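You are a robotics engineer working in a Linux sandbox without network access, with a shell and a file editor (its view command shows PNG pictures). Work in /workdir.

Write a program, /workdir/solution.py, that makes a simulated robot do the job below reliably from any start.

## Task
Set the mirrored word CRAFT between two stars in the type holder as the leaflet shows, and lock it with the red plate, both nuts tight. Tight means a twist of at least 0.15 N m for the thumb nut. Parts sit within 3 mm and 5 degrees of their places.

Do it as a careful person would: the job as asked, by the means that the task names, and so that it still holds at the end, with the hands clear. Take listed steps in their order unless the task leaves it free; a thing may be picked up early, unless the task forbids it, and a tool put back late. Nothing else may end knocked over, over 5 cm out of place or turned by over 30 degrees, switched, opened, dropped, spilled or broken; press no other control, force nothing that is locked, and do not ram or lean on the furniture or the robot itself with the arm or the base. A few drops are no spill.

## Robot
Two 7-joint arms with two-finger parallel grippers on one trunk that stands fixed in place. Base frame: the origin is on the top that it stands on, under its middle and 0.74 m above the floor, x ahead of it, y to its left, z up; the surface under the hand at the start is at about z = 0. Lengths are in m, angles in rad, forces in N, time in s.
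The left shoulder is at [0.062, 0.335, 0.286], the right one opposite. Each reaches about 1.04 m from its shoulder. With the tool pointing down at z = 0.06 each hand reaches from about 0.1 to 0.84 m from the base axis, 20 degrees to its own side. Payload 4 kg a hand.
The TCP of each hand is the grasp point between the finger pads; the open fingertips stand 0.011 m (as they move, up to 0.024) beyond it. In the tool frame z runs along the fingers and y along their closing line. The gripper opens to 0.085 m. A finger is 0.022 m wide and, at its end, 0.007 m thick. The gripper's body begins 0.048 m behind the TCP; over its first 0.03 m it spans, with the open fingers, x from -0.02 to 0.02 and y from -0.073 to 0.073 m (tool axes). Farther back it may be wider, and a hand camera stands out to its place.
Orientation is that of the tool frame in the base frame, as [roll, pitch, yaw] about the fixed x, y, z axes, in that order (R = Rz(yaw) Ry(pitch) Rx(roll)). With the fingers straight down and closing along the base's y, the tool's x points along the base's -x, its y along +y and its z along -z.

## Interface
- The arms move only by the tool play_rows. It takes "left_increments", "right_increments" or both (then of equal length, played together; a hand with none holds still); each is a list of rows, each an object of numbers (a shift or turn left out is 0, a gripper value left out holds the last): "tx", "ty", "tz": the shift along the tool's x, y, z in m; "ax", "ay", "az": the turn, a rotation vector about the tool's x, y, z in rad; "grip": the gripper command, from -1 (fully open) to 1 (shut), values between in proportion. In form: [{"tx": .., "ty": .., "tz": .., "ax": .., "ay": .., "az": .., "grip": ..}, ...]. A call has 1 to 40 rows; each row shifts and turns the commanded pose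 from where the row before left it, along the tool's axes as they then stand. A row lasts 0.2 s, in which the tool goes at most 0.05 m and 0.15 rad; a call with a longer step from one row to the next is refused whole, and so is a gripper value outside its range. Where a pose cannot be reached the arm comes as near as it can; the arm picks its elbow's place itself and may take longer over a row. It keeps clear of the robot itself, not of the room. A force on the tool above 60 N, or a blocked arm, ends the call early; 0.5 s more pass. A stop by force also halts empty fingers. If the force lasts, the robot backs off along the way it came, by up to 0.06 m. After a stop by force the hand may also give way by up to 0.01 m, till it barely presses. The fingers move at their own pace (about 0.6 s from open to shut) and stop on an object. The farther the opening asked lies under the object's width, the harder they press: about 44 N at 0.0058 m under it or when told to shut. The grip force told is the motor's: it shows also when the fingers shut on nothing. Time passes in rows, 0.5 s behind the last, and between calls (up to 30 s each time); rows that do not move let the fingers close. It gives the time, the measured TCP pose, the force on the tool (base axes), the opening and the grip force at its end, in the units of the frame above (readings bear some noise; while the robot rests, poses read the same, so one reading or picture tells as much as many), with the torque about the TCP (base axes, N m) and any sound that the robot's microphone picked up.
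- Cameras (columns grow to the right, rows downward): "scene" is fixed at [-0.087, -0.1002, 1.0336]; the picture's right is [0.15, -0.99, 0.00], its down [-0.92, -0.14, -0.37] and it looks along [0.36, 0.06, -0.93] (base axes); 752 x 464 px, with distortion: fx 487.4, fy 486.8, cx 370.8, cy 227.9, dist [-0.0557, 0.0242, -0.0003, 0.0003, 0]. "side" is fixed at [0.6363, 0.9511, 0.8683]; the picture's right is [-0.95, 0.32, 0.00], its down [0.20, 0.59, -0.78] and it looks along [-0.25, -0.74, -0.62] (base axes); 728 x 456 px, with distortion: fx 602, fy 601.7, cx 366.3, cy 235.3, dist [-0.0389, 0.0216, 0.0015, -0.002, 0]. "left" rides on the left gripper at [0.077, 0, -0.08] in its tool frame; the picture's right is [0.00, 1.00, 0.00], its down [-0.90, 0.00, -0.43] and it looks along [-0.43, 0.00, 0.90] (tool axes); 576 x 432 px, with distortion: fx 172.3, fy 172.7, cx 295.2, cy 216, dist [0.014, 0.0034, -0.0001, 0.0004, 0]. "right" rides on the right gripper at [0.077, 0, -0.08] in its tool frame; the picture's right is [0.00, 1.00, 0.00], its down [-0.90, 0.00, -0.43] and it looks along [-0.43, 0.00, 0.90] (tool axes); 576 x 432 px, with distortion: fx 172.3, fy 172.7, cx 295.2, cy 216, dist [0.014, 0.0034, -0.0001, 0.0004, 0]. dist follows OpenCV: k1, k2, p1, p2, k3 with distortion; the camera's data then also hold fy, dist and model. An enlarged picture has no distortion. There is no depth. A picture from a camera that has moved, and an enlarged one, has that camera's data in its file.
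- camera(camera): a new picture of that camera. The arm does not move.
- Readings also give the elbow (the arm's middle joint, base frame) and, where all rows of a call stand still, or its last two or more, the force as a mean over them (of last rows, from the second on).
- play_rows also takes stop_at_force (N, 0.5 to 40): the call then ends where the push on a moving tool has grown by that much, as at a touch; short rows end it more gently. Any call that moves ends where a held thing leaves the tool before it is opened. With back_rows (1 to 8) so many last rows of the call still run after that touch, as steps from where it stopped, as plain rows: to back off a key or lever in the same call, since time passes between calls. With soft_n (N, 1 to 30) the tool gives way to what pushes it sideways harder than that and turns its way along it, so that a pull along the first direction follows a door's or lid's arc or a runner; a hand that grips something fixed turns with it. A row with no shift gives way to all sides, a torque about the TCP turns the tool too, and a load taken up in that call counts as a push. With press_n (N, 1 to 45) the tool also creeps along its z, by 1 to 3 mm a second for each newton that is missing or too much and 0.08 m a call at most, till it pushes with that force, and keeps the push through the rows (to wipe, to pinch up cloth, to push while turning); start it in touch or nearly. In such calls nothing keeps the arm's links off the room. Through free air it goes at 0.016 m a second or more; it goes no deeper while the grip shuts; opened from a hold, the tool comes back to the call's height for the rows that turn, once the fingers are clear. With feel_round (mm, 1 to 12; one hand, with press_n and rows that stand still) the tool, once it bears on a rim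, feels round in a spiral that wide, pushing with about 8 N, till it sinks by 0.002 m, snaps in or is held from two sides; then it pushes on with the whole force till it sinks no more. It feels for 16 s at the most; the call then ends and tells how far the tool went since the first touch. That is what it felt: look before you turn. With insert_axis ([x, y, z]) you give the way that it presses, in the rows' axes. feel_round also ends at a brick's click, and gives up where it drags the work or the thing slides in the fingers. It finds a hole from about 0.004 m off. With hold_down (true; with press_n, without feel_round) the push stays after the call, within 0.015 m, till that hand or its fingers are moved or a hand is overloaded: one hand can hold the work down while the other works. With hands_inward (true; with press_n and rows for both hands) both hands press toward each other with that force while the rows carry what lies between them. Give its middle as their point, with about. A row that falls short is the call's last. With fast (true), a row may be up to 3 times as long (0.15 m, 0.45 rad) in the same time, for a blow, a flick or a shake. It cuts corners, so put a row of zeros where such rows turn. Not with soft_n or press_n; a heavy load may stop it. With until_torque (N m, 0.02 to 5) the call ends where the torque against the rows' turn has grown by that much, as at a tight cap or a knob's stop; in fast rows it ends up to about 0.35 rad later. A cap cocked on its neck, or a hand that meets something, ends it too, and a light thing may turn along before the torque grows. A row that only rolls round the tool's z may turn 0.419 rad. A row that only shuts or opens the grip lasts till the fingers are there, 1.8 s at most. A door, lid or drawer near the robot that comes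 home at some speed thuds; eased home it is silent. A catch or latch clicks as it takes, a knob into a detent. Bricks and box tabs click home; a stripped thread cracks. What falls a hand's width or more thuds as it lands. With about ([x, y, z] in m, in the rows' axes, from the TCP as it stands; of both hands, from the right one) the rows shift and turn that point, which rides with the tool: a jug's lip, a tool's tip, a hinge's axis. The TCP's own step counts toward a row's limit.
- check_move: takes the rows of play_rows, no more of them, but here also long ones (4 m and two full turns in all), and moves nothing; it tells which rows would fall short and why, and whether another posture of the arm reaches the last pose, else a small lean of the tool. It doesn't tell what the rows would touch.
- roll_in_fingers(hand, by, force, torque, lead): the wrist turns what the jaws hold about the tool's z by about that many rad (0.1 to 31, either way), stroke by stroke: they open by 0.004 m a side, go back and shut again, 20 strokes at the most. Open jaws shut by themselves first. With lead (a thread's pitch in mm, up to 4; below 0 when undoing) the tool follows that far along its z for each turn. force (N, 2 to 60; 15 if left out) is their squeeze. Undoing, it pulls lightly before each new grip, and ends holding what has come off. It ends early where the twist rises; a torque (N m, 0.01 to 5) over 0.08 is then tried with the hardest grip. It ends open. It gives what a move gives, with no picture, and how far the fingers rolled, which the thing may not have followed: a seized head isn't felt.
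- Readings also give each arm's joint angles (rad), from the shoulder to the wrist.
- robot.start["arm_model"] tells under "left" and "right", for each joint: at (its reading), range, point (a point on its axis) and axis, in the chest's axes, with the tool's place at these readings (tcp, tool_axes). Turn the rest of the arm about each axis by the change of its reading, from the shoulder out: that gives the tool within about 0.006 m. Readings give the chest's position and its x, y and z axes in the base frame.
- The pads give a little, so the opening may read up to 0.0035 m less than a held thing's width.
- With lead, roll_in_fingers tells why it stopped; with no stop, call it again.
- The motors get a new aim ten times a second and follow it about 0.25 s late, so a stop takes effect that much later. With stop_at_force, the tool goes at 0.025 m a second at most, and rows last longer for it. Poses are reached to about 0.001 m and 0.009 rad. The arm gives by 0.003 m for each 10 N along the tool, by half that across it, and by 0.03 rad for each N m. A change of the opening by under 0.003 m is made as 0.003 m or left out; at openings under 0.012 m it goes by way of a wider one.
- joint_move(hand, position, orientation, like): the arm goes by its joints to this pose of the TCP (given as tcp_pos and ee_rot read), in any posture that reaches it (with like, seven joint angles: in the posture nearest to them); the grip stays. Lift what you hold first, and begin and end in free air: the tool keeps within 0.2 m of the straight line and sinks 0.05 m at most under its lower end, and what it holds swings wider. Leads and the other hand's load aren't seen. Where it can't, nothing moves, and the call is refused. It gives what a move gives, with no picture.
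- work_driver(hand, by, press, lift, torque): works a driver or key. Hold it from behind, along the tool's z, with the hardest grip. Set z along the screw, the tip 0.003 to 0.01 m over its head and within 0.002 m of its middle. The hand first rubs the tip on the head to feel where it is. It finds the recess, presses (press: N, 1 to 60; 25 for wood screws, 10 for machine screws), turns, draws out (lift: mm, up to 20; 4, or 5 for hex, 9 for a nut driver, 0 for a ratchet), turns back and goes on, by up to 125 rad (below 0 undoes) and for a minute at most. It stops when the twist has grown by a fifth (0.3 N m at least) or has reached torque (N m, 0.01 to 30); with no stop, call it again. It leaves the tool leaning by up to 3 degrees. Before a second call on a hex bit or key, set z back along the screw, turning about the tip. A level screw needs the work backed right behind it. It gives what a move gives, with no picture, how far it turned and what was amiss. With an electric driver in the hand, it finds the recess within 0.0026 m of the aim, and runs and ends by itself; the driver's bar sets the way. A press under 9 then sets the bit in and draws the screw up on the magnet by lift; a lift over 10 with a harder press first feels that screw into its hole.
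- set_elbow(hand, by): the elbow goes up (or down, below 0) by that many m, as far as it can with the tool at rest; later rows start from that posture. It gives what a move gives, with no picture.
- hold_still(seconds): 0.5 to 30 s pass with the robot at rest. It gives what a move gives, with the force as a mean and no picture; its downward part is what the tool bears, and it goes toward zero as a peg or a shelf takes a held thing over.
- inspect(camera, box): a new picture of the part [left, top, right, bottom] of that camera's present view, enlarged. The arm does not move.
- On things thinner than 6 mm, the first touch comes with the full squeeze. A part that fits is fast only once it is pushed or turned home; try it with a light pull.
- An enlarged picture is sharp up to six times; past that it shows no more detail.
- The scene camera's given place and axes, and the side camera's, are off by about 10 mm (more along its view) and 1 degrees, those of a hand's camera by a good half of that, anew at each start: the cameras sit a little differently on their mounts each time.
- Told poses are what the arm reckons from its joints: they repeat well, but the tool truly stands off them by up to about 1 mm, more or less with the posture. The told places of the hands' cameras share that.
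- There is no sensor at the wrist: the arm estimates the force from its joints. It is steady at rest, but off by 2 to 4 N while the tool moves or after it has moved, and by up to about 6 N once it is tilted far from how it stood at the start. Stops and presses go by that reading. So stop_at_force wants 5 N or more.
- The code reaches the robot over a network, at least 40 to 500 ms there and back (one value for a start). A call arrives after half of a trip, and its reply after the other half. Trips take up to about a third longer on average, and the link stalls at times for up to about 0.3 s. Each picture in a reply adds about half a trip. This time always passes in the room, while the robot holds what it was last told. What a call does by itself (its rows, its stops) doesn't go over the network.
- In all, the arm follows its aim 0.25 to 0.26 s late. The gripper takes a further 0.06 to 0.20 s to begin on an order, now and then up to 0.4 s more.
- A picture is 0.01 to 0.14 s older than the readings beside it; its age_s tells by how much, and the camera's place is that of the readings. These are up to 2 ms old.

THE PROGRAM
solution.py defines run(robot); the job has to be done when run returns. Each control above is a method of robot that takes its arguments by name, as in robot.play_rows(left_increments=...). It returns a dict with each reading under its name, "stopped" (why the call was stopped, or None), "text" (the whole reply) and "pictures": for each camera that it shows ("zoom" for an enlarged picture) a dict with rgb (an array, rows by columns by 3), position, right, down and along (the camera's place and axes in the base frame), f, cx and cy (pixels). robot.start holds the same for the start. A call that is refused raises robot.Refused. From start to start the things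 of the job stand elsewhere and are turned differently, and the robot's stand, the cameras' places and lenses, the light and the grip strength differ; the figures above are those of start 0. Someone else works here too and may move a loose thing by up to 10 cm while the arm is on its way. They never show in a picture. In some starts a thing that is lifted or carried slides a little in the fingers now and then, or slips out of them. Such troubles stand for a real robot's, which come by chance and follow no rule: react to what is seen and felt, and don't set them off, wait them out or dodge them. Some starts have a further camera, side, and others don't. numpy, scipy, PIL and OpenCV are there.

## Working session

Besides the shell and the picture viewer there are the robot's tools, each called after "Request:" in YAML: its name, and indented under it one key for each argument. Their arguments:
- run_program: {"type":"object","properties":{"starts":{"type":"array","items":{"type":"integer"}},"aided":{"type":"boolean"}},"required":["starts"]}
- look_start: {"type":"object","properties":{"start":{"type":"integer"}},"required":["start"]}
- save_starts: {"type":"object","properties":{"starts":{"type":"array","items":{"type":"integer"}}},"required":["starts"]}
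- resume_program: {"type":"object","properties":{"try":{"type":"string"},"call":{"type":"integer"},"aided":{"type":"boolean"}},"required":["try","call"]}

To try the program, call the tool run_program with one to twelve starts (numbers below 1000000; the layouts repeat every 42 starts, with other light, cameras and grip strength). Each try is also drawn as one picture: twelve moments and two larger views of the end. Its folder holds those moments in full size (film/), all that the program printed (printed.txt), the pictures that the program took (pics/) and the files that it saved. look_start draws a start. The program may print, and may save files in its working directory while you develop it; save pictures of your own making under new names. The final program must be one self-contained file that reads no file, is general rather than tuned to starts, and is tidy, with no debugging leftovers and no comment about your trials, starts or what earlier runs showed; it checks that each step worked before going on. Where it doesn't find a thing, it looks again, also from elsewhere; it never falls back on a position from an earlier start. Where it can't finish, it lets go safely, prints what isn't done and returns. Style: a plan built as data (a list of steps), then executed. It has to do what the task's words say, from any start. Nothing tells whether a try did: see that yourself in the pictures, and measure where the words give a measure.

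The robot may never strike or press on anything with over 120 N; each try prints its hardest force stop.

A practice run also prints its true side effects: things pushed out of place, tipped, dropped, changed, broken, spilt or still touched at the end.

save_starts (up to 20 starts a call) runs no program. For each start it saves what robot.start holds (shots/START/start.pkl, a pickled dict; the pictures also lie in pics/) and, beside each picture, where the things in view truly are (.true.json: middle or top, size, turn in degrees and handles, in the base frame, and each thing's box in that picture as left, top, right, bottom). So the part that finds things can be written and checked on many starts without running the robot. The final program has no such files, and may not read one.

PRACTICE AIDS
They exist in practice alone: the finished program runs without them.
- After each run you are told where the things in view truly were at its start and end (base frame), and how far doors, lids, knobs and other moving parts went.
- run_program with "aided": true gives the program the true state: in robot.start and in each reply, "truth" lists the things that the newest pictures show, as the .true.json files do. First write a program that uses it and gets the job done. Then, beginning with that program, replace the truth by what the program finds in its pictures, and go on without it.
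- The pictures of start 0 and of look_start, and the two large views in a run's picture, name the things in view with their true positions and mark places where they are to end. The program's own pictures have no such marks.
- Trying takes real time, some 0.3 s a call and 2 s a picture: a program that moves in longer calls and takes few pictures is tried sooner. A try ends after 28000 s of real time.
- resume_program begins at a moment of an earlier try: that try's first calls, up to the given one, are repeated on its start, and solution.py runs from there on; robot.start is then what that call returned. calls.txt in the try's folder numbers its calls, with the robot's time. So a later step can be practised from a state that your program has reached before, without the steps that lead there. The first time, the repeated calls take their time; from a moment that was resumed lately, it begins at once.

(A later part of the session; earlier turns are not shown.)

Request:
run_program:
  starts: [3024,3025,3026,3027,3028,3031,3034,3035,3037,3038,3044,3046]

```text
start 3024: the program ran to its end; ended at 905 s after 610 calls; force stops 0; side effects: none; picture: runs/050_start3024/film.png
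truly, at the start (base frame, m): type holder middle [0.239, -0.086, 0.019], turned -173.0 degrees; star type block middle [0.339, 0.111, 0.014], turned 58.0 degrees; letter t type block middle [0.279, 0.048, 0.014], turned -157.0 degrees; letter f type block middle [0.327, 0.289, 0.014], turned 39.0 degrees; letter a type block middle [0.336, 0.032, 0.014], turned 11.0 degrees; letter r type block middle [0.364, 0.36, 0.014], turned 128.0 degrees; letter c type block middle [0.17, 0.001, 0.014], turned -129.0 degrees; star type block middle [0.206, 0.171, 0.014], turned -134.0 degrees; keeper plate middle [0.342, -0.312, 0.015], turned -107.0 degrees; thumb nut middle [0.15, -0.177, 0.006], turned -32.0 degrees; thumb nut middle [0.195, -0.255, 0.006], turned -55.0 degrees; leaflet middle [0.592, 0.034, 0.133], turned -88.0 degrees; plate rest middle [0.342, -0.312, 0.006], turned -107.0 degrees; letter l type block middle [0.34, 0.22, 0.014], turned -87.0 degrees; letter k type block middle [0.27, 0.16, 0.014], turned -93.0 degrees; eraser middle [0.67, -0.55, 0.006], turned -104.0 degrees
truly, at the end (base frame, m): type holder middle [0.239, -0.085, 0.019], turned -173.0 degrees; star type block middle [0.244, -0.085, 0.026], turned -173.0 degrees; letter t type block middle [0.34, -0.073, 0.026], turned -173.0 degrees; letter f type block middle [0.322, -0.075, 0.026], turned -173.0 degrees; letter a type block middle [0.303, -0.077, 0.026], turned -173.0 degrees; letter r type block middle [0.282, -0.08, 0.026], turned -173.0 degrees; letter c type block middle [0.262, -0.083, 0.026], turned -173.0 degrees; star type block middle [0.357, -0.07, 0.026], turned -173.0 degrees; keeper plate middle [0.301, -0.077, 0.023], turned 7.0 degrees; thumb nut middle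 [0.401, -0.065, 0.032], turned 175.0 degrees; thumb nut middle [0.199, -0.091, 0.032], turned 124.0 degrees; plate rest middle [0.342, -0.312, 0.006], turned -107.0 degrees; eraser middle [0.67, -0.55, 0.006], turned -104.0 degrees; letter l type block middle [0.34, 0.22, 0.014], turned -87.0 degrees
Done: find the leaflet
Done: find the parts
Done: set block 1, *
Done: set block 2, T
Done: set block 3, F
Done: set block 4, A
Done: set block 5, R
Done: set block 6, C
Done: set block 7, *
Setback in 'lay the plate on': the plate slipped out of the fingers
Done: find the parts
Done: lay the plate on
Done: put a nut on the stud at the free end
Done: tighten the nut at the free end
Done: put a nut on the stud at the handle
Done: tighten the nut at the handle
Done: take the hands away
real time 1185, sim 904, calls 610, pictures 130

start 3025: the program ran to its end; ended at 1101 s after 806 calls; force stops 0; side effects: none; picture: runs/050_start3025/film.png
truly, at the start (base frame, m): type holder middle [0.336, 0.094, 0.019], turned -88.0 degrees; star type block middle [0.466, 0.26, 0.014], turned -19.0 degrees; letter t type block middle [0.239, 0.143, 0.014], turned 65.0 degrees; letter f type block middle [0.093, 0.126, 0.014], turned -167.0 degrees; letter a type block middle [0.235, 0.483, 0.014], turned -158.0 degrees; letter r type block middle [0.371, 0.52, 0.014], turned -140.0 degrees; letter c type block middle [0.167, 0.362, 0.014], turned -74.0 degrees; star type block middle [0.225, 0.433, 0.014], turned 160.0 degrees; keeper plate middle [0.423, -0.088, 0.015], turned -91.0 degrees; thumb nut middle [0.248, 0.097, 0.006], turned 110.0 degrees; thumb nut middle [0.173, -0.146, 0.006], turned -68.0 degrees; plate rest middle [0.423,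 -0.088, 0.006], turned -91.0 degrees; letter l type block middle [0.39, 0.37, 0.014], turned -87.0 degrees; leaflet middle [0.642, 0.215, 0.133], turned -105.0 degrees; letter k type block middle [0.32, 0.31, 0.014], turned -93.0 degrees
truly, at the end (base frame, m): type holder middle [0.336, 0.094, 0.019], turned -88.0 degrees; star type block middle [0.332, 0.212, 0.026], turned -88.0 degrees; letter t type block middle [0.333, 0.195, 0.026], turned -88.0 degrees; letter f type block middle [0.333, 0.177, 0.026], turned -88.0 degrees; letter a type block middle [0.334, 0.158, 0.026], turned -88.0 degrees; letter r type block middle [0.335, 0.137, 0.026], turned -88.0 degrees; letter c type block middle [0.335, 0.117, 0.026], turned -88.0 degrees; star type block middle [0.336, 0.098, 0.026], turned -88.0 degrees; keeper plate middle [0.335, 0.155, 0.023], turned -88.0 degrees; thumb nut middle [0.33, 0.257, 0.032], turned 69.0 degrees; thumb nut middle [0.338, 0.053, 0.032], turned 126.0 degrees; letter l type block middle [0.39, 0.37, 0.014], turned -87.0 degrees; letter k type block middle [0.32, 0.31, 0.014], turned -93.0 degrees
Done: find the leaflet
Done: find the parts
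Setback in 'set block 1, *': the * slipped out of the fingers
Done: find the parts
Done: stand up what has fallen
Done: set block 1, *
Done: set block 2, T
Done: set block 3, F
Done: set block 4, A
Done: set block 5, R
Setback in 'set block 6, C': the C slipped out of the fingers
Done: find the parts
Done: set block 6, C
Done: set block 7, *
Setback in 'lay the plate on': the plate slipped out of the fingers
Done: find the parts
Done: lay the plate on
Done: put a nut on the stud at the free end
Done: tighten the nut at the free end
Done: put a nut on the stud at the handle
Done: tighten the nut at the handle
Done: take the hands away
real time 1362, sim 1101, calls 806, pictures 158

start 3026: the program ran to its end; ended at 922 s after 575 calls; force stops 0; side effects: none; picture: runs/050_start3026/film.png
truly, at the start (base frame, m): type holder middle [0.329, -0.171, 0.019], turned -93.0 degrees; star type block middle [0.373, 0.256, 0.014], turned -172.0 degrees; letter t type block middle [0.327, 0.045, 0.014], turned 70.0 degrees; letter f type block middle [0.178, -0.128, 0.014], turned -24.0 degrees; letter a type block middle [0.207, -0.283, 0.014], turned 8.0 degrees; letter r type block middle [0.415, -0.044, 0.014], turned 32.0 degrees; letter c type block middle [0.255, -0.086, 0.014], turned -178.0 degrees; star type block middle [0.238, 0.017, 0.014], turned 71.0 degrees; keeper plate middle [0.434, -0.31, 0.015], turned -91.0 degrees; thumb nut middle [0.218, -0.234, 0.006], turned 102.0 degrees; thumb nut middle [0.188, -0.34, 0.006], turned -124.0 degrees; leaflet middle [0.64, -0.088, 0.133], turned -74.0 degrees; plate rest middle [0.434, -0.31, 0.006], turned -91.0 degrees; eraser middle [0.72, -0.6, 0.006], turned -104.0 degrees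; letter k type block middle [0.32, 0.11, 0.014], turned -93.0 degrees; letter l type block middle [0.39, 0.17, 0.014], turned -87.0 degrees
truly, at the end (base frame, m): type holder middle [0.329, -0.171, 0.019], turned -93.0 degrees; star type block middle [0.335, -0.053, 0.026], turned -93.0 degrees; letter t type block middle [0.334, -0.07, 0.026], turned -93.0 degrees; letter f type block middle [0.333, -0.088, 0.026], turned -93.0 degrees; letter a type block middle [0.332, -0.107, 0.026], turned -93.0 degrees; letter r type block middle [0.331, -0.128, 0.026], turned -93.0 degrees; letter c type block middle [0.33, -0.148, 0.026], turned -93.0 degrees; star type block middle [0.329, -0.167, 0.026], turned -92.0 degrees; keeper plate middle [0.332, -0.11, 0.023], turned -93.0 degrees; thumb nut middle [0.336, -0.008, 0.032], turned 8.0 degrees; thumb nut middle [0.327, -0.212, 0.032], turned 140.0 degrees; plate rest middle [0.434, -0.31, 0.006], turned -91.0 degrees
Done: find the leaflet
Done: find the parts
Done: set block 1, *
Done: set block 2, T
Done: set block 3, F
Done: set block 4, A
Done: set block 5, R
Done: set block 6, C
Done: set block 7, *
Done: lay the plate on
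Done: put a nut on the stud at the free end
Done: tighten the nut at the free end
Done: put a nut on the stud at the handle
Done: tighten the nut at the handle
Done: take the hands away
real time 1151, sim 922, calls 575, pictures 120

start 3027: the program ran to its end; ended at 885 s after 646 calls; force stops 0; side effects: none; picture: runs/050_start3027/film.png
truly, at the start (base frame, m): type holder middle [0.27, 0.039, 0.019], turned -90.0 degrees; star type block middle [0.169, 0.368, 0.014], turned -160.0 degrees; letter t type block middle [0.43, 0.122, 0.014], turned -178.0 degrees; letter f type block middle [0.417, 0.225, 0.014], turned -160.0 degrees; letter a type block middle [0.139, 0.035, 0.014], turned -19.0 degrees; letter r type block middle [0.065, 0.072, 0.014], turned -75.0 degrees; letter c type block middle [0.223, 0.268, 0.014], turned -85.0 degrees; star type block middle [0.354, 0.08, 0.014], turned 178.0 degrees; keeper plate middle [0.379, -0.084, 0.015], turned -107.0 degrees; thumb nut middle [0.186, -0.004, 0.006], turned -84.0 degrees; thumb nut middle [0.286, -0.217, 0.006], turned -80.0 degrees; leaflet middle [0.589, 0.126, 0.133], turned -99.0 degrees; plate rest middle [0.379, -0.084, 0.006], turned -107.0 degrees; letter k type block middle [0.27, 0.31, 0.014], turned -93.0 degrees; letter l type block middle [0.34, 0.37, 0.014], turned -87.0 degrees
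truly, at the end (base frame, m): type holder middle [0.27, 0.038, 0.019], turned -90.0 degrees; star type block middle [0.27, 0.044, 0.026], turned -90.0 degrees; letter t type block middle [0.269, 0.139, 0.026], turned -90.0 degrees; letter f type block middle [0.27, 0.122, 0.026], turned -90.0 degrees; letter a type block middle [0.27, 0.102, 0.026], turned -90.0 degrees; letter r type block middle [0.269, 0.081, 0.026], turned -90.0 degrees; letter c type block middle [0.27, 0.062, 0.026], turned -90.0 degrees; star type block middle [0.269, 0.156, 0.026], turned -90.0 degrees; keeper plate middle [0.27, 0.1, 0.023], turned -90.0 degrees; thumb nut middle [0.269, 0.201, 0.032], turned -123.0 degrees; thumb nut middle [0.27, -0.003, 0.032], turned 127.0 degrees; letter l type block middle [0.34, 0.37, 0.014], turned -87.0 degrees; letter k type block middle [0.27, 0.31, 0.014], turned -93.0 degrees; washi tape middle [0.685, -0.55, 0.008], turned -79.0 degrees
Done: find the leaflet
Setback in 'find the parts': block * is no longer where it was
Done: find the parts
Done: set block 1, *
Done: set block 2, T
Done: set block 3, F
Done: set block 4, A
Done: set block 5, R
Done: set block 6, C
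Done: set block 7, *
Done: lay the plate on
Done: put a nut on the stud at the free end
Done: tighten the nut at the free end
Done: put a nut on the stud at the handle
Done: tighten the nut at the handle
Done: take the hands away
real time 1129, sim 885, calls 646, pictures 130

start 3028: the program ran to its end; ended at 1056 s after 664 calls; force stops 0; side effects: none; picture: runs/050_start3028/film.png
truly, at the start (base frame, m): type holder middle [0.279, -0.052, 0.019], turned -86.0 degrees; star type block middle [0.364, 0.076, 0.014], turned -166.0 degrees; letter t type block middle [0.441, 0.284, 0.014], turned 115.0 degrees; letter f type block middle [0.361, -0.023, 0.014], turned -5.0 degrees; letter a type block middle [0.064, 0.133, 0.014], turned 75.0 degrees; letter r type block middle [0.12, 0.018, 0.014], turned -175.0 degrees; letter c type block middle [0.12, 0.255, 0.014], turned 88.0 degrees; star type block middle [0.206, 0.187, 0.014], turned 76.0 degrees; keeper plate middle [0.409, -0.184, 0.015], turned -106.0 degrees; thumb nut middle [0.092, -0.104, 0.006], turned -96.0 degrees; thumb nut middle [0.194, -0.119, 0.006], turned -117.0 degrees; leaflet middle [0.616, -0.023, 0.133], turned -81.0 degrees; plate rest middle [0.409, -0.184, 0.006], turned -106.0 degrees; letter l type block middle [0.34, 0.27, 0.014], turned -87.0 degrees; letter k type block middle [0.27, 0.21, 0.014], turned -93.0 degrees
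truly, at the end (base frame, m): type holder middle [0.278, -0.052, 0.019], turned -86.0 degrees; star type block middle [0.271, 0.065, 0.026], turned 94.0 degrees; letter t type block middle [0.277, -0.031, 0.026], turned 94.0 degrees; letter f type block middle [0.276, -0.013, 0.026], turned 94.0 degrees; letter a type block middle [0.274, 0.006, 0.026], turned 94.0 degrees; letter r type block middle [0.274, 0.027, 0.026], turned 94.0 degrees; letter c type block middle [0.272, 0.047, 0.026], turned 94.0 degrees; star type block middle [0.278, -0.048, 0.026], turned 94.0 degrees; keeper plate middle [0.274, 0.009, 0.023], turned -86.0 degrees; thumb nut middle [0.268, 0.111, 0.032], turned 138.0 degrees; thumb nut middle [0.281, -0.093, 0.032], turned 88.0 degrees; letter l type block middle [0.34, 0.27, 0.014], turned -87.0 degrees; letter k type block middle [0.27, 0.21, 0.014], turned -93.0 degrees; eraser middle [0.67, -0.5, 0.006], turned -104.0 degrees; washi tape middle [0.685, -0.65, 0.008], turned -79.0 degrees
Done: find the leaflet
Setback in 'find the parts': block F is no longer where it was
Done: find the parts
Done: set block 1, *
Done: set block 2, T
Done: set block 3, F
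Done: set block 4, A
Done: set block 5, R
Done: set block 6, C
Done: set block 7, *
Done: lay the plate on
Done: put a nut on the stud at the free end
Done: tighten the nut at the free end
Done: put a nut on the stud at the handle
Done: tighten the nut at the handle
Done: take the hands away
real time 1251, sim 1056, calls 664, pictures 128

start 3031: the program ran to its end; ended at 1686 s after 1252 calls; force stops 0; side effects: none; picture: runs/050_start3031/film.png
truly, at the start (base frame, m): type holder middle [0.334, -0.004, 0.019], turned -87.0 degrees; star type block middle [0.172, 0.239, 0.014], turned 87.0 degrees; letter t type block middle [0.528, 0.352, 0.014], turned -93.0 degrees; letter f type block middle [0.214, 0.051, 0.014], turned -55.0 degrees; letter a type block middle [0.528, 0.131, 0.014], turned 152.0 degrees; letter r type block middle [0.503, 0.237, 0.014], turned 90.0 degrees; letter c type block middle [0.407, 0.172, 0.014], turned 0.0 degrees; star type block middle [0.48, 0.37, 0.014], turned -45.0 degrees; keeper plate middle [0.463, -0.119, 0.015], turned -74.0 degrees; thumb nut middle [0.127, -0.021, 0.006], turned 97.0 degrees; thumb nut middle [0.123, -0.081, 0.006], turned -121.0 degrees; plate rest middle [0.463, -0.119, 0.006], turned -74.0 degrees; letter l type block middle [0.39, 0.32, 0.014], turned -87.0 degrees; letter k type block middle [0.32, 0.26, 0.014], turned -93.0 degrees; leaflet middle [0.686, 0.14, 0.133], turned -93.0 degrees
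truly, at the end (base frame, m): type holder middle [0.327, -0.004, 0.019], turned -89.0 degrees; star type block middle [0.326, 0.001, 0.026], turned -89.0 degrees; letter t type block middle [0.324, 0.097, 0.026], turned -89.0 degrees; letter f type block middle [0.324, 0.079, 0.026], turned -89.0 degrees; letter a type block middle [0.325, 0.059, 0.026], turned -89.0 degrees; letter r type block middle [0.325, 0.038, 0.026], turned -89.0 degrees; letter c type block middle [0.326, 0.019, 0.026], turned -89.0 degrees; star type block middle [0.324, 0.114, 0.026], turned -89.0 degrees; keeper plate middle [0.326, 0.057, 0.023], turned -89.0 degrees; thumb nut middle [0.328, -0.045, 0.032], turned 57.0 degrees; thumb nut middle [0.323, 0.159, 0.032], turned -100.0 degrees; letter l type block middle [0.39, 0.32, 0.014], turned -87.0 degrees; letter k type block middle [0.32, 0.26, 0.014], turned -93.0 degrees
Done: find the leaflet
Done: find the parts
Setback in 'set block 1, *': the * slipped out of the fingers
Done: find the parts
Done: stand up what has fallen
Done: set block 1, *
Done: set block 2, T
Done: set block 3, F
Done: set block 4, A
Done: set block 5, R
Done: set block 6, C
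Done: set block 7, *
Done: lay the plate on
Done: put a nut on the stud at the free end
Done: tighten the nut at the free end
Done: put a nut on the stud at the handle
Setback in 'tighten the nut at the handle': the nut is not on its stud
Done: find the parts
Done: stand up what has fallen
Done: put a nut on the stud at the handle
Setback in 'tighten the nut at the handle': the nut is not on its stud
Done: find the parts
Done: stand up what has fallen
Done: put a nut on the stud at the handle
Setback in 'tighten the nut at the handle': the nut is not on its stud
Done: find the parts
Done: stand up what has fallen
Done: put a nut on the stud at the handle
Setback in 'tighten the nut at the handle': the nut is not on its stud
Done: find the parts
Done: stand up what has fallen
Done: put a nut on the stud at the handle
Setback in 'tighten the nut at the handle': the nut is not on its stud
Done: find the parts
Setback in 'stand up what has fallen': the nut slipped out of the fingers
Done: find the parts
Done: stand up what has fallen
Setback in 'put a nut on the stud at the handle': the nut is upside down
Done: find the parts
Done: stand up what has fallen
Done: find the parts
Done: stand up what has fallen
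Done: put a nut on the stud at the handle
Done: tighten the nut at the handle
Done: take the hands away
real time 2122, sim 1686, calls 1252, pictures 256

start 3034: the program ran to its end; ended at 1036 s after 592 calls; force stops 0; side effects: none; picture: runs/050_start3034/film.png
truly, at the start (base frame, m): type holder middle [0.324, -0.113, 0.019], turned -88.0 degrees; star type block middle [0.477, 0.049, 0.014], turned 153.0 degrees; letter t type block middle [0.291, 0.186, 0.014], turned 106.0 degrees; letter f type block middle [0.236, 0.211, 0.014], turned -87.0 degrees; letter a type block middle [0.182, 0.076, 0.014], turned 128.0 degrees; letter r type block middle [0.113, 0.252, 0.014], turned -55.0 degrees; letter c type block middle [0.335, 0.129, 0.014], turned -170.0 degrees; star type block middle [0.467, 0.396, 0.014], turned 73.0 degrees; keeper plate middle [0.461, -0.185, 0.015], turned -65.0 degrees; thumb nut middle [0.182, -0.034, 0.006], turned 123.0 degrees; thumb nut middle [0.241, -0.219, 0.006], turned -84.0 degrees; plate rest middle [0.461, -0.185, 0.006], turned -65.0 degrees; leaflet middle [0.611, 0.194, 0.133], turned -88.0 degrees; letter k type block middle [0.32, 0.26, 0.014], turned -93.0 degrees; letter l type block middle [0.39, 0.32, 0.014], turned -87.0 degrees; eraser middle [0.72, -0.45, 0.006], turned -104.0 degrees
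truly, at the end (base frame, m): type holder middle [0.324, -0.113, 0.019], turned -88.0 degrees; star type block middle [0.32, 0.005, 0.026], turned -88.0 degrees; letter t type block middle [0.321, -0.012, 0.026], turned -88.0 degrees; letter f type block middle [0.321, -0.03, 0.026], turned -88.0 degrees; letter a type block middle [0.322, -0.049, 0.026], turned -88.0 degrees; letter r type block middle [0.323, -0.07, 0.026], turned -88.0 degrees; letter c type block middle [0.324, -0.09, 0.026], turned -88.0 degrees; star type block middle [0.324, -0.108, 0.026], turned -88.0 degrees; keeper plate middle [0.322, -0.052, 0.023], turned -88.0 degrees; thumb nut middle [0.326, -0.154, 0.032], turned 118.0 degrees; thumb nut middle [0.318, 0.05, 0.032], turned 153.0 degrees; letter l type block middle [0.39, 0.32, 0.014], turned -87.0 degrees; letter k type block middle [0.32, 0.26, 0.014], turned -93.0 degrees
Done: find the leaflet
Done: find the parts
Done: set block 1, *
Done: set block 2, T
Done: set block 3, F
Done: set block 4, A
Done: set block 5, R
Done: set block 6, C
Done: set block 7, *
Done: lay the plate on
Done: put a nut on the stud at the free end
Done: tighten the nut at the free end
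Done: put a nut on the stud at the handle
Done: tighten the nut at the handle
Done: take the hands away
real time 1262, sim 1036, calls 592, pictures 117

start 3035: the program ran to its end; ended at 931 s after 586 calls; force stops 0; side effects: none; picture: runs/050_start3035/film.png
truly, at the start (base frame, m): type holder middle [0.326, -0.162, 0.019], turned -88.0 degrees; star type block middle [0.238, -0.122, 0.014], turned -140.0 degrees; letter t type block middle [0.54, 0.198, 0.014], turned -79.0 degrees; letter f type block middle [0.146, 0.074, 0.014], turned 143.0 degrees; letter a type block middle [0.454, 0.001, 0.014], turned -174.0 degrees; letter r type block middle [0.176, -0.132, 0.014], turned 63.0 degrees; letter c type block middle [0.335, 0.24, 0.014], turned -117.0 degrees; star type block middle [0.19, 0.019, 0.014], turned -68.0 degrees; keeper plate middle [0.43, -0.32, 0.015], turned -90.0 degrees; thumb nut middle [0.225, -0.188, 0.006], turned -92.0 degrees; thumb nut middle [0.201, -0.242, 0.006], turned -51.0 degrees; plate rest middle [0.43, -0.32, 0.006], turned -90.0 degrees; letter l type block middle [0.39, 0.17, 0.014], turned -87.0 degrees; leaflet middle [0.592, -0.104, 0.133], turned -93.0 degrees; letter k type block middle [0.32, 0.11, 0.014], turned -93.0 degrees
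truly, at the end (base frame, m): type holder middle [0.325, -0.161, 0.019], turned -88.0 degrees; star type block middle [0.325, -0.156, 0.026], turned -88.0 degrees; letter t type block middle [0.323, -0.06, 0.026], turned -88.0 degrees; letter f type block middle [0.323, -0.077, 0.026], turned -88.0 degrees; letter a type block middle [0.323, -0.097, 0.026], turned -88.0 degrees; letter r type block middle [0.324, -0.118, 0.026], turned -88.0 degrees; letter c type block middle [0.325, -0.137, 0.026], turned -89.0 degrees; star type block middle [0.322, -0.043, 0.026], turned -88.0 degrees; keeper plate middle [0.324, -0.099, 0.023], turned -88.0 degrees; thumb nut middle [0.32, 0.002, 0.032], turned 172.0 degrees; thumb nut middle [0.327, -0.202, 0.032], turned -149.0 degrees; plate rest middle [0.43, -0.32, 0.006], turned -90.0 degrees
Done: find the leaflet
Done: find the parts
Done: set block 1, *
Done: set block 2, T
Done: set block 3, F
Done: set block 4, A
Done: set block 5, R
Done: set block 6, C
Done: set block 7, *
Done: lay the plate on
Done: put a nut on the stud at the free end
Done: tighten the nut at the free end
Done: put a nut on the stud at the handle
Done: tighten the nut at the handle
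Done: take the hands away
real time 1161, sim 931, calls 586, pictures 118

start 3037: the program ran to its end; ended at 1267 s after 807 calls; force stops 0; side effects: none; picture: runs/050_start3037/film.png
truly, at the start (base frame, m): type holder middle [0.311, 0.017, 0.019], turned -15.0 degrees; star type block middle [0.357, 0.216, 0.014], turned 143.0 degrees; letter t type block middle [0.352, 0.151, 0.014], turned -81.0 degrees; letter f type block middle [0.234, 0.35, 0.014], turned 71.0 degrees; letter a type block middle [0.374, 0.454, 0.014], turned -148.0 degrees; letter r type block middle [0.132, 0.24, 0.014], turned -40.0 degrees; letter c type block middle [0.205, 0.216, 0.014], turned -18.0 degrees; star type block middle [0.103, 0.17, 0.014], turned 52.0 degrees; keeper plate middle [0.416, -0.232, 0.015], turned -101.0 degrees; thumb nut middle [0.271, -0.163, 0.006], turned 86.0 degrees; thumb nut middle [0.124, -0.221, 0.006], turned -31.0 degrees; letter l type block middle [0.34, 0.27, 0.014], turned -87.0 degrees; leaflet middle [0.62, 0.109, 0.133], turned -93.0 degrees; letter k type block middle [0.27, 0.21, 0.014], turned -93.0 degrees; plate rest middle [0.416, -0.232, 0.006], turned -101.0 degrees
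truly, at the end (base frame, m): type holder middle [0.311, 0.018, 0.019], turned -14.0 degrees; star type block middle [0.197, 0.048, 0.026], turned -14.0 degrees; letter t type block middle [0.214, 0.044, 0.026], turned -14.0 degrees; letter f type block middle [0.231, 0.04, 0.026], turned -14.0 degrees; letter a type block middle [0.249, 0.034, 0.026], turned -14.0 degrees; letter r type block middle [0.27, 0.029, 0.026], turned -14.0 degrees; letter c type block middle [0.289, 0.025, 0.026], turned -14.0 degrees; star type block middle [0.307, 0.02, 0.026], turned -14.0 degrees; keeper plate middle [0.253, 0.034, 0.023], turned -14.0 degrees; thumb nut middle [0.154, 0.059, 0.032], turned 55.0 degrees; thumb nut middle [0.351, 0.008, 0.032], turned -142.0 degrees; letter l type block middle [0.34, 0.27, 0.014], turned -87.0 degrees; letter k type block middle [0.27, 0.21, 0.014], turned -93.0 degrees; eraser middle [0.67, -0.5, 0.006], turned -104.0 degrees; washi tape middle [0.685, -0.65, 0.008], turned -79.0 degrees; plate rest middle [0.416, -0.232, 0.006], turned -101.0 degrees
Done: find the leaflet
Done: find the parts
Done: set block 1, *
Done: set block 2, T
Done: set block 3, F
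Done: set block 4, A
Done: set block 5, R
Done: set block 6, C
Done: set block 7, *
Done: lay the plate on
Done: put a nut on the stud at the free end
Done: tighten the nut at the free end
Setback in 'put a nut on the stud at the handle': the nut slipped out of the fingers
Done: find the parts
Setback in 'put a nut on the stud at the handle': the nut slipped out of the fingers
Done: find the parts
Setback in 'put a nut on the stud at the handle': the nut slipped out of the fingers
Done: find the parts
Setback in 'put a nut on the stud at the handle': the left arm did not close its fingers on the nut
Done: find the parts
Done: put a nut on the stud at the handle
Done: tighten the nut at the handle
Done: take the hands away
real time 1494, sim 1267, calls 807, pictures 167

start 3038: the program ran to its end; ended at 2093 s after 1585 calls; force stops 0; side effects: none; picture: runs/050_start3038/film.png
truly, at the start (base frame, m): type holder middle [0.303, 0.032, 0.019], turned -87.0 degrees; star type block middle [0.535, 0.335, 0.014], turned 111.0 degrees; letter t type block middle [0.279, 0.417, 0.014], turned 130.0 degrees; letter f type block middle [0.232, 0.17, 0.014], turned 35.0 degrees; letter a type block middle [0.455, 0.308, 0.014], turned 151.0 degrees; letter r type block middle [0.179, 0.155, 0.014], turned -152.0 degrees; letter c type block middle [0.199, 0.333, 0.014], turned 111.0 degrees; star type block middle [0.394, 0.172, 0.014], turned -121.0 degrees; keeper plate middle [0.421, -0.099, 0.015], turned -88.0 degrees; thumb nut middle [0.134, -0.02, 0.006], turned -61.0 degrees; thumb nut middle [0.272, -0.182, 0.006], turned -75.0 degrees; plate rest middle [0.421, -0.099, 0.006], turned -88.0 degrees; leaflet middle [0.637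, 0.049, 0.133], turned -100.0 degrees; letter l type block middle [0.39, 0.37, 0.014], turned -87.0 degrees; letter k type block middle [0.32, 0.31, 0.014], turned -93.0 degrees
truly, at the end (base frame, m): type holder middle [0.294, 0.025, 0.019], turned -89.0 degrees; star type block middle [0.294, 0.03, 0.026], turned -89.0 degrees; letter t type block middle [0.293, 0.126, 0.026], turned -89.0 degrees; letter f type block middle [0.293, 0.109, 0.026], turned -89.0 degrees; letter a type block middle [0.293, 0.089, 0.026], turned -89.0 degrees; letter r type block middle [0.294, 0.068, 0.026], turned -89.0 degrees; letter c type block middle [0.294, 0.049, 0.026], turned -89.0 degrees; star type block middle [0.292, 0.143, 0.026], turned -89.0 degrees; keeper plate middle [0.294, 0.086, 0.023], turned -89.0 degrees; thumb nut middle [0.295, -0.015, 0.038], turned 113.0 degrees; thumb nut middle [0.292, 0.188, 0.032], turned -55.0 degrees; letter l type block middle [0.39, 0.37, 0.014], turned -87.0 degrees; letter k type block middle [0.32, 0.31, 0.014], turned -93.0 degrees
Done: find the leaflet
Setback in 'find the parts': not to be seen: T
Done: find the parts
Done: set block 1, *
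Setback in 'set block 2, T': the right arm does not see the T where it was
Done: find the parts
Done: set block 2, T
Done: set block 3, F
Done: set block 4, A
Done: set block 5, R
Done: set block 6, C
Done: set block 7, *
Done: lay the plate on
Done: put a nut on the stud at the free end
Done: tighten the nut at the free end
Done: put a nut on the stud at the handle
Setback in 'tighten the nut at the handle': the nut is not on its stud
Done: find the parts
Done: stand up what has fallen
Done: put a nut on the stud at the handle
Setback in 'tighten the nut at the handle': the nut is not on its stud
Done: find the parts
Done: stand up what has fallen
Done: put a nut on the stud at the handle
Setback in 'tighten the nut at the handle': the nut is not on its stud
Done: find the parts
Done: stand up what has fallen
Done: put a nut on the stud at the handle
Setback in 'tighten the nut at the handle': the nut is not on its stud
Done: find the parts
Done: stand up what has fallen
Done: put a nut on the stud at the handle
Setback in 'tighten the nut at the handle': the nut is not on its stud
Done: find the parts
Done: stand up what has fallen
Done: put a nut on the stud at the handle
Setback in 'tighten the nut at the handle': the nut is not on its stud
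Done: find the parts
Done: stand up what has fallen
Done: put a nut on the stud at the handle
Setback in 'tighten the nut at the handle': the nut is not on its stud
Done: find the parts
Done: stand up what has fallen
Done: put a nut on the stud at the handle
Setback in 'tighten the nut at the handle': the nut is not on its stud
Done: find the parts
Done: stand up what has fallen
Done: put a nut on the stud at the handle
Setback in 'tighten the nut at the handle': the nut is not on its stud
Done: find the parts
Done: stand up what has fallen
Done: put a nut on the stud at the handle
Setback in 'tighten the nut at the handle': the nut is not on its stud
Done: find the parts
Done: stand up what has fallen
Done: put a nut on the stud at the handle
Done: take the hands away
Not done: tighten the nut at the handle
real time 2396, sim 2092, calls 1585, pictures 356

start 3044: the program ran to its end; ended at 1011 s after 633 calls; force stops 0; side effects: none; picture: runs/050_start3044/film.png
truly, at the start (base frame, m): type holder middle [0.289, 0.086, 0.019], turned -89.0 degrees; star type block middle [0.139, 0.007, 0.014], turned 123.0 degrees; letter t type block middle [0.395, 0.47, 0.014], turned 88.0 degrees; letter f type block middle [0.128, 0.126, 0.014], turned -78.0 degrees; letter a type block middle [0.437, 0.271, 0.014], turned 121.0 degrees; letter r type block middle [0.421, 0.177, 0.014], turned 58.0 degrees; letter c type block middle [0.439, 0.124, 0.014], turned -65.0 degrees; star type block middle [0.364, 0.258, 0.014], turned 34.0 degrees; keeper plate middle [0.409, -0.096, 0.015], turned -75.0 degrees; thumb nut middle [0.076, 0.027, 0.006], turned -20.0 degrees; thumb nut middle [0.222, -0.032, 0.006], turned -96.0 degrees;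 plate rest middle [0.409, -0.096, 0.006], turned -75.0 degrees; letter l type block middle [0.34, 0.37, 0.014], turned -87.0 degrees; leaflet middle [0.613, 0.239, 0.133], turned -79.0 degrees; letter k type block middle [0.27, 0.31, 0.014], turned -93.0 degrees
truly, at the end (base frame, m): type holder middle [0.288, 0.086, 0.019], turned -89.0 degrees; star type block middle [0.288, 0.09, 0.026], turned -89.0 degrees; letter t type block middle [0.287, 0.187, 0.026], turned -89.0 degrees; letter f type block middle [0.287, 0.17, 0.026], turned -89.0 degrees; letter a type block middle [0.287, 0.15, 0.026], turned -89.0 degrees; letter r type block middle [0.287, 0.129, 0.026], turned -89.0 degrees; letter c type block middle [0.288, 0.109, 0.026], turned -89.0 degrees; star type block middle [0.286, 0.204, 0.026], turned -89.0 degrees; keeper plate middle [0.287, 0.147, 0.023], turned 91.0 degrees; thumb nut middle [0.289, 0.045, 0.032], turned -127.0 degrees; thumb nut middle [0.285, 0.249, 0.032], turned 162.0 degrees; letter l type block middle [0.34, 0.37, 0.014], turned -87.0 degrees; letter k type block middle [0.27, 0.31, 0.014], turned -93.0 degrees; washi tape middle [0.685, -0.55, 0.008], turned -79.0 degrees
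Done: find the leaflet
Done: find the parts
Done: set block 1, *
Done: set block 2, T
Done: set block 3, F
Done: set block 4, A
Done: set block 5, R
Done: set block 6, C
Done: set block 7, *
Done: lay the plate on
Done: put a nut on the stud at the free end
Done: tighten the nut at the free end
Done: put a nut on the stud at the handle
Done: tighten the nut at the handle
Done: take the hands away
real time 1265, sim 1011, calls 633, pictures 121

start 3046: the program ran to its end; ended at 900 s after 627 calls; force stops 0; side effects: none; picture: runs/050_start3046/film.png
truly, at the start (base frame, m): type holder middle [0.335, -0.102, 0.019], turned -86.0 degrees; star type block middle [0.36, 0.396, 0.014], turned 97.0 degrees; letter t type block middle [0.483, 0.275, 0.014], turned 15.0 degrees; letter f type block middle [0.478, 0.196, 0.014], turned -8.0 degrees; letter a type block middle [0.25, -0.01, 0.014], turned 168.0 degrees; letter r type block middle [0.292, 0.291, 0.014], turned -133.0 degrees; letter c type block middle [0.39, 0.167, 0.014], turned 165.0 degrees; star type block middle [0.462, 0.097, 0.014], turned -26.0 degrees; keeper plate middle [0.47, -0.183, 0.015], turned -57.0 degrees; thumb nut middle [0.262, -0.084, 0.006], turned -141.0 degrees; thumb nut middle [0.221, -0.199, 0.006], turned -69.0 degrees; plate rest middle [0.47, -0.183, 0.006], turned -57.0 degrees; letter l type block middle [0.39, 0.27, 0.014], turned -87.0 degrees; letter k type block middle [0.32, 0.21, 0.014], turned -93.0 degrees; leaflet middle [0.669, 0.068, 0.133], turned -88.0 degrees; eraser middle [0.72, -0.5, 0.006], turned -104.0 degrees
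truly, at the end (base frame, m): type holder middle [0.335, -0.102, 0.019], turned -86.0 degrees; star type block middle [0.335, -0.097, 0.026], turned -86.0 degrees; letter t type block middle [0.328, -0.001, 0.026], turned -86.0 degrees; letter f type block middle [0.33, -0.019, 0.026], turned -86.0 degrees; letter a type block middle [0.331, -0.038, 0.026], turned -86.0 degrees; letter r type block middle [0.332, -0.059, 0.026], turned -86.0 degrees; letter c type block middle [0.333, -0.079, 0.026], turned -86.0 degrees; star type block middle [0.328, 0.016, 0.026], turned -86.0 degrees; keeper plate middle [0.332, -0.041, 0.023], turned -86.0 degrees; thumb nut middle [0.324, 0.061, 0.032], turned 67.0 degrees; thumb nut middle [0.338, -0.143, 0.032], turned -166.0 degrees; letter l type block middle [0.39, 0.27, 0.014], turned -87.0 degrees; letter k type block middle [0.32, 0.21, 0.014], turned -93.0 degrees
Done: find the leaflet
Setback in 'find the parts': block C is no longer where it was
Done: find the parts
Done: set block 1, *
Done: set block 2, T
Done: set block 3, F
Done: set block 4, A
Done: set block 5, R
Done: set block 6, C
Done: set block 7, *
Done: lay the plate on
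Done: put a nut on the stud at the free end
Done: tighten the nut at the free end
Done: put a nut on the stud at the handle
Done: tighten the nut at the handle
Done: take the hands away
real time 1139, sim 900, calls 627, pictures 133
```

```bash
cd /workdir
grep -n -E "holder|KNOWN|>>" runs/050_start3028/dbg.txt | head -30 | cut -c1-260; ls runs/050_start3028/pics | grep png | head -40 | tr '\n' ' '
```

```text
8:[  8   4   8.6] >> Done: find the leaflet
27:[ 31   9  52.6] >> Setback in 'find the parts': block F is no longer where it was
54:[ 63  17  97.2] search holder 0.67 (276.1 5.8 0.0|90.6) (4.0s)
55:[ 64  18  97.2] search holder 0.63 (274.6 5.8 0.0|90.6) 
75:[ 72  26  97.2] scan KNOWN leaflet(605.2 -23.3 0.0|-80.0) holder(276.2 7.0 0.0|93.5) L(343.3 268.5 0.0|-87.6) *(366.1 74.5 0.0|-166.4) R(122.1 18.2 0.0|-175.6) F(367.4 -77.1 0.0|-5.1) T(444.2 281.1 0.0|114.6) A(67.4 134.1 0.0|75.0) *(209.3 186.8 0.0|75.7) (
91:[ 82  32 120.5] scan KNOWN leaflet(605.2 -23.3 0.0|-80.0) holder(276.2 7.0 0.0|93.5) L(343.3 268.5 0.0|-87.6) *(366.1 74.5 0.0|-166.4) R(122.1 18.2 0.0|-175.6) F(367.4 -77.1 0.0|-5.1) T(444.2 281.1 0.0|114.6) A(67.4 134.1 0.0|75.0) *(209.3 186.8 0.0|75.7) p
117:[113  40 169.6] scan KNOWN holder(276.2 7.0 0.0|93.5) L(343.3 268.5 0.0|-87.6) *(366.1 74.5 0.0|-166.4) R(122.1 18.2 0.0|-175.6) F(367.4 -77.1 0.0|-5.1) T(444.2 281.1 0.0|114.6) A(67.4 134.1 0.0|75.0) *(209.3 186.8 0.0|75.7) plate(404.4 -193.2 12.0|-106.5)
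118:[113  40 169.6] >> Done: find the parts
132:[129  44 196.9] measure_holder True (275.5 8.4 0.0|93.8) seats  (4.3s)
141:[136  45 206.6] lower_onto left -0.28 load in holder [-0.14 -0.25 -0.28|-1.6 -1.1 1.5] F [0.2, -0.1, 2.1] (9.5s)
148:[145  48 213.2] measure_holder True (275.5 8.2 0.0|93.8) seats *(-56.5 0.1 12.0|0.0) (3.4s)
149:[145  48 213.2] >> Done: set block 1, *
164:[164  52 243.1] measure_holder True (276.8 7.9 0.0|93.5) seats *(-56.6 0.1 12.0|-0.0) (4.0s)
171:[169  53 251.1] lower_onto left 0.45 load in holder [-0.67 -0.71 0.45|-3.1 -0.2 1.3] F [1.6, 0.6, 0.1] (9.7s)
179:[178  56 258.7] measure_holder True (276.9 7.6 0.0|93.5) seats T(-40.0 0.3 12.0|-0.6) *(-57.0 0.2 12.0|-0.8) (3.0s)
180:[178  56 258.7] >> Done: set block 2, T
195:[193  60 279.6] measure_holder True (277.0 7.6 0.0|93.5) seats T(-39.9 0.3 12.0|-0.9) *(-57.0 0.2 12.0|-1.0) (4.0s)
203:[198  61 287.5] lower_onto left 0.44 load in holder [0.59 -0.55 0.44|3.3 0.8 2.5] F [1.8, 1.1, -0.7] (7.6s)
212:[207  64 294.8] measure_holder True (276.9 7.7 0.0|93.5) seats F(-22.6 0.1 12.0|-0.3) T(-40.2 0.3 12.0|-0.0) *(-57.2 0.2 12.0|-0.2) 
213:[207  64 294.8] >> Done: set block 3, F
248:[242  69 352.4] measure_holder True (275.5 8.3 0.0|93.8) seats F(-22.3 0.1 12.0|-0.6) T(-39.9 0.3 12.0|-0.2) *(-56.9 0.2 12.0|-0.2) (4.0s)
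256:[248  70 361.4] lower_onto left 0.25 load in holder [-0.08 0.55 0.25|-1.3 2.8 -1.4] F [0.0, -0.7, 0.2] (8.2s)
266:[257  73 368.1] measure_holder True (275.7 8.5 0.0|93.8) seats F(-22.7 0.1 12.0|-0.2) T(-40.2 0.3 12.0|0.1) A(-3.1 0.3 12.0|-0.1) *(-57.2 0.2 12.0|-0.1) (3.2s)
267:[257  73 368.1] >> Done: set block 4, A
300:[296  78 437.1] measure_holder True (275.5 8.2 0.0|93.8) seats F(-22.6 0.1 12.0|-0.3) T(-40.1 0.4 12.0|-0.1) A(-3.0 0.4 12.0|-0.1) *(-57.1 0.2 12.0|0.0) (3.8s)
311:[305  79 449.1] lower_onto left 0.36 load in holder [0.02 -0.09 0.36|-0.8 1.8 6.1] F [-1.1, 0.5, 2.7] (12.1s)
322:[314  82 456.6] measure_holder True (275.5 8.2 0.0|93.8) seats R(18.0 -0.3 12.0|0.1) F(-22.6 0.0 12.0|-0.1) T(-40.0 0.4 12.0|-0.1) A(-3.1 0.3 12.0|-0.1) *(-57.0 0.2 12.0|-0.1) (3.2s)
323:[314  82 456.6] >> Done: set block 5, R
355:[344  87 506.6] measure_holder True (275.5 8.3 0.0|93.8) seats R(18.1 -0.3 12.0|0.1) F(-22.5 0.0 12.0|-0.2) T(-40.0 0.3 12.0|-0.1) A(-3.0 0.3 12.0|-0.1) *(-57.0 0.2 12.0|0.0) (3.7s)
362:[349  88 515.0] lower_onto left -0.44 load in holder [0.68 -0.17 -0.44|1.6 -3.1 3.1] F [-0.5, 0.1, -0.1] (7.6s)
000_left.png 000_right.png 000_scene.png 000_side.png 003_scene.png 004_side.png 006_left.png 009_right.png 022_left.png 023_zoom.png 028_zoom.png 034_zoom.png 039_zoom.png 045_left.png 046_zoom.png 053_zoom.png 058_zoom.png 063_zoom.png 067_zoom.png 072_zoom.png 079_left.png 080_zoom.png 082_zoom.png 083_zoom.png 084_zoom.png 085_zoom.png 086_zoom.png 088_zoom.png 089_zoom.png 090_zoom.png 096_left.png 097_zoom.png 098_zoom.png 099_zoom.png 101_zoom.png 102_zoom.png 111_zoom.png 115_zoom.png 120_zoom.png 124_zoom.png 
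```

```bash
cd /workdir; n=$(grep -n "STEP 15" runs/050_start3038/dbg.txt | head -1 | cut -d: -f1); sed -n "$((n-12)),$((n+25))p" runs/050_start3038/dbg.txt | cut -c1-260
```

```text
[730 166 955.2] fit sup 1.00 n [(21, 21)] (267.8 120.0 113.5|-86.4) d[-0.18 -0.03 -0.02|0.1 -0.3 0.0] 
[730 166 955.2] measure_load hold [-0.88 0.06 -26.62|-1.5 -0.9 -784.0] w 23.9 
[732 166 958.6] travel right (306.8 -9.9 76.6|-41.5) err [0.29 0.29 -0.28|-0.1 -1.7 -0.0] j [ 1.28  0.6   0.53  1.99 -0.47  0.68 -1.18] (3.5s)
[733 166 959.9] straight None (306.8 -9.9 67.1|-41.5) err [0.03 -0.01 -0.18|-2.1 0.3 -0.0] F [0.3, 1.1, 1.3] 
[734 166 962.0] STOP stopped in row 8 (right hand): the force on the tool changed by as much as was asked; the commanded pose now lies on the row's line, as far along as the tool got
[734 166 962.0] straight stopped in row 8 (right hand): the force on the tool changed by as much as was asked; the commanded pose now lies on the row's line, as far along as the tool got (306.8 -9.9 54.6|-41.5) err [-0.56 0.38 -4.18|-2.1 0.3 -0.0] F [1.2, 1.4,
[735 166 963.4] STOP stopped in row 3 (right hand): the force on the tool changed by as much as was asked; the commanded pose now lies on the row's line, as far along as the tool got
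[735 166 963.4] straight stopped in row 3 (right hand): the force on the tool changed by as much as was asked; the commanded pose now lies on the row's line, as far along as the tool got (306.8 -9.9 54.6|-41.5) err [-0.56 0.38 -4.08|-0.1 -1.7 -1.0] F [0.7, 1.5
[735 166 963.4] lower_onto left 4.08 load in holder [-0.16 -0.70 4.08|-1.3 1.2 1.0] F [0.7, 1.5, 1.8] (12.3s)
[736 166 964.4] grip 35.9 -> 36.0 
[737 166 965.8] straight None (306.1 -9.9 108.7|-41.4) err [0.54 -0.11 -0.10|0.0 -0.0 -0.0] F [1.5, 1.4, 0.9] 
[737 166 965.8] >> Done: put a nut on the stud at the handle
[737 166 965.8] STEP 15 at call 737
[738 166 967.1] grip 33.0 -> 33.1 
[740 166 972.7] travel right (323.0 57.6 140.0|123.6) err [0.13 0.54 -0.40|-3.6 -0.0 0.2] j [ 0.84  0.56 -0.2   1.68  0.13  0.91  1.07] (3.1s)
[744 169 973.8] fit sup 0.79 n [(90, 90), (216, 219), (102, 102)] (299.4 92.8 0.2|-86.4) d[-0.20 -0.33 0.17|-1.6 0.9 -0.3] 
[744 169 973.8] fit sup 1.00 n [(1, 1), (24, 24), (0, 0)] (298.2 115.1 12.0|-86.3) d[0.09 0.10 0.00|0.0 0.0 -0.9] 
[744 169 973.8] fit sup 1.00 n [(0, 0), (28, 28), (0, 0)] (299.1 95.6 12.0|-86.4) d[0.12 0.07 0.00|0.0 0.0 -1.6] 
[744 169 973.8] fit sup 1.00 n [(0, 0), (43, 43), (14, 14)] (300.8 74.8 12.0|-86.5) d[0.09 0.04 0.00|0.0 0.0 2.6] 
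[744 169 973.8] fit sup 1.00 n [(20, 20), (11, 11), (0, 0)] (295.7 149.5 12.0|-86.4) d[-0.04 0.04 0.00|0.0 0.0 1.7] 
[744 169 973.8] fit sup 1.00 n [(0, 0), (28, 28), (28, 28)] (301.8 55.2 12.0|-86.4) d[0.10 0.08 0.00|0.0 0.0 1.9] 
[744 169 973.8] fit sup 1.00 n [(0, 0), (7, 7), (20, 20)] (303.2 36.7 12.0|-86.6) d[0.09 0.13 0.00|0.0 0.0 0.9] 
[744 169 973.8] fit sup 0.05 n [(0, 0), (0, 0), (3, 3)] (305.8 -9.8 32.0|-86.4) d[0.75 -0.06 0.00|0.0 0.0 -0.0] 
[744 169 973.8] fit sup 0.68 n [(28, 30), (0, 0), (0, 0)] (292.8 194.3 26.2|-86.4) d[-0.17 -0.11 0.00|0.0 0.0 -0.0] 
[744 169 973.8] fit sup 1.00 n [(22, 22), (22, 22), (0, 0)] (297.1 132.5 12.0|-86.5) d[-0.00 0.06 0.00|0.0 0.0 -1.2] 
[745 170 973.8] fit sup 0.05 n [(3, 3)] (305.8 -9.9 32.0|-86.4) d[0.82 -0.04 0.00|0.0 0.0 -0.0] 
[745 170 973.8] measure_holder True (299.4 92.8 0.0|-86.4) seats plate(0.0 0.0 20.0|180.0) F(-22.4 0.2 12.0|0.1) A(-2.9 -0.1 12.0|-0.0) R(18.0 0.2 12.0|-0.1) *(-56.8 -0.2 12.0|-0.0) C(37.7 0.1 12.0|0.1) *(56.2 0.2 12.0|-0.2) nut(102.0 0.0 32.0|-0.0) nut(-101.8
[745 170 973.8] >> Setback in 'tighten the nut at the handle': the nut is not on its stud
[745 170 973.8] STEP 102 at call 745
[747 170 978.2] travel right (252.2 -64.3 200.0|45.8) err [-1.19 0.24 0.90|-1.6 2.0 4.0] j [ 1.    0.18  0.07  2.04 -0.01  0.92 -0.13] 
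[749 171 979.3] find_leaflet 0.16 (432.9 -58.1 0.0|-83.4) 
[749 171 979.3] patches nut (306.9 -9.5 0.0|-0.0) 
[751 171 982.8] travel right (393.2 -64.8 125.0|45.8) err [0.53 -0.56 -0.70|-3.6 2.0 1.0] j [ 0.77  0.5   0.13  1.85 -0.08  0.8   0.21] 
[755 172 986.8] travel right (302.2 92.9 125.0|14.2) err [0.74 1.08 -0.10|1.6 0.0 1.2] j [ 1.21  0.61  0.25  1.64 -0.18  0.91 -0.64] 
[759 173 990.7] travel right (215.9 37.6 125.0|74.2) err [-0.23 0.42 0.10|-1.6 2.0 -0.6] j [ 1.15  0.45 -0.02  1.94  0.02  0.75  0.11] 
[763 174 994.3] travel right (142.0 -82.4 125.0|71.1) err [0.45 0.08 -0.40|-1.6 0.0 -8.4] j [ 1.21  0.21 -0.04  2.35  0.02  0.58 -0.02] 
[767 175 999.5] travel right (180.2 -78.6 125.0|-42.7) err [-0.44 -0.56 -0.50|-0.4 0.0 -1.4] j [ 1.47  0.25  0.42  2.31 -0.18  0.61 -1.66] (3.3s)
[771 176 1003.5] travel right (303.4 -153.7 125.0|17.3) err [-0.21 0.42 0.60|5.6 -5.0 4.8] j [ 0.79  0.28  0.22  2.24 -0.12  0.63 -0.19] 
```

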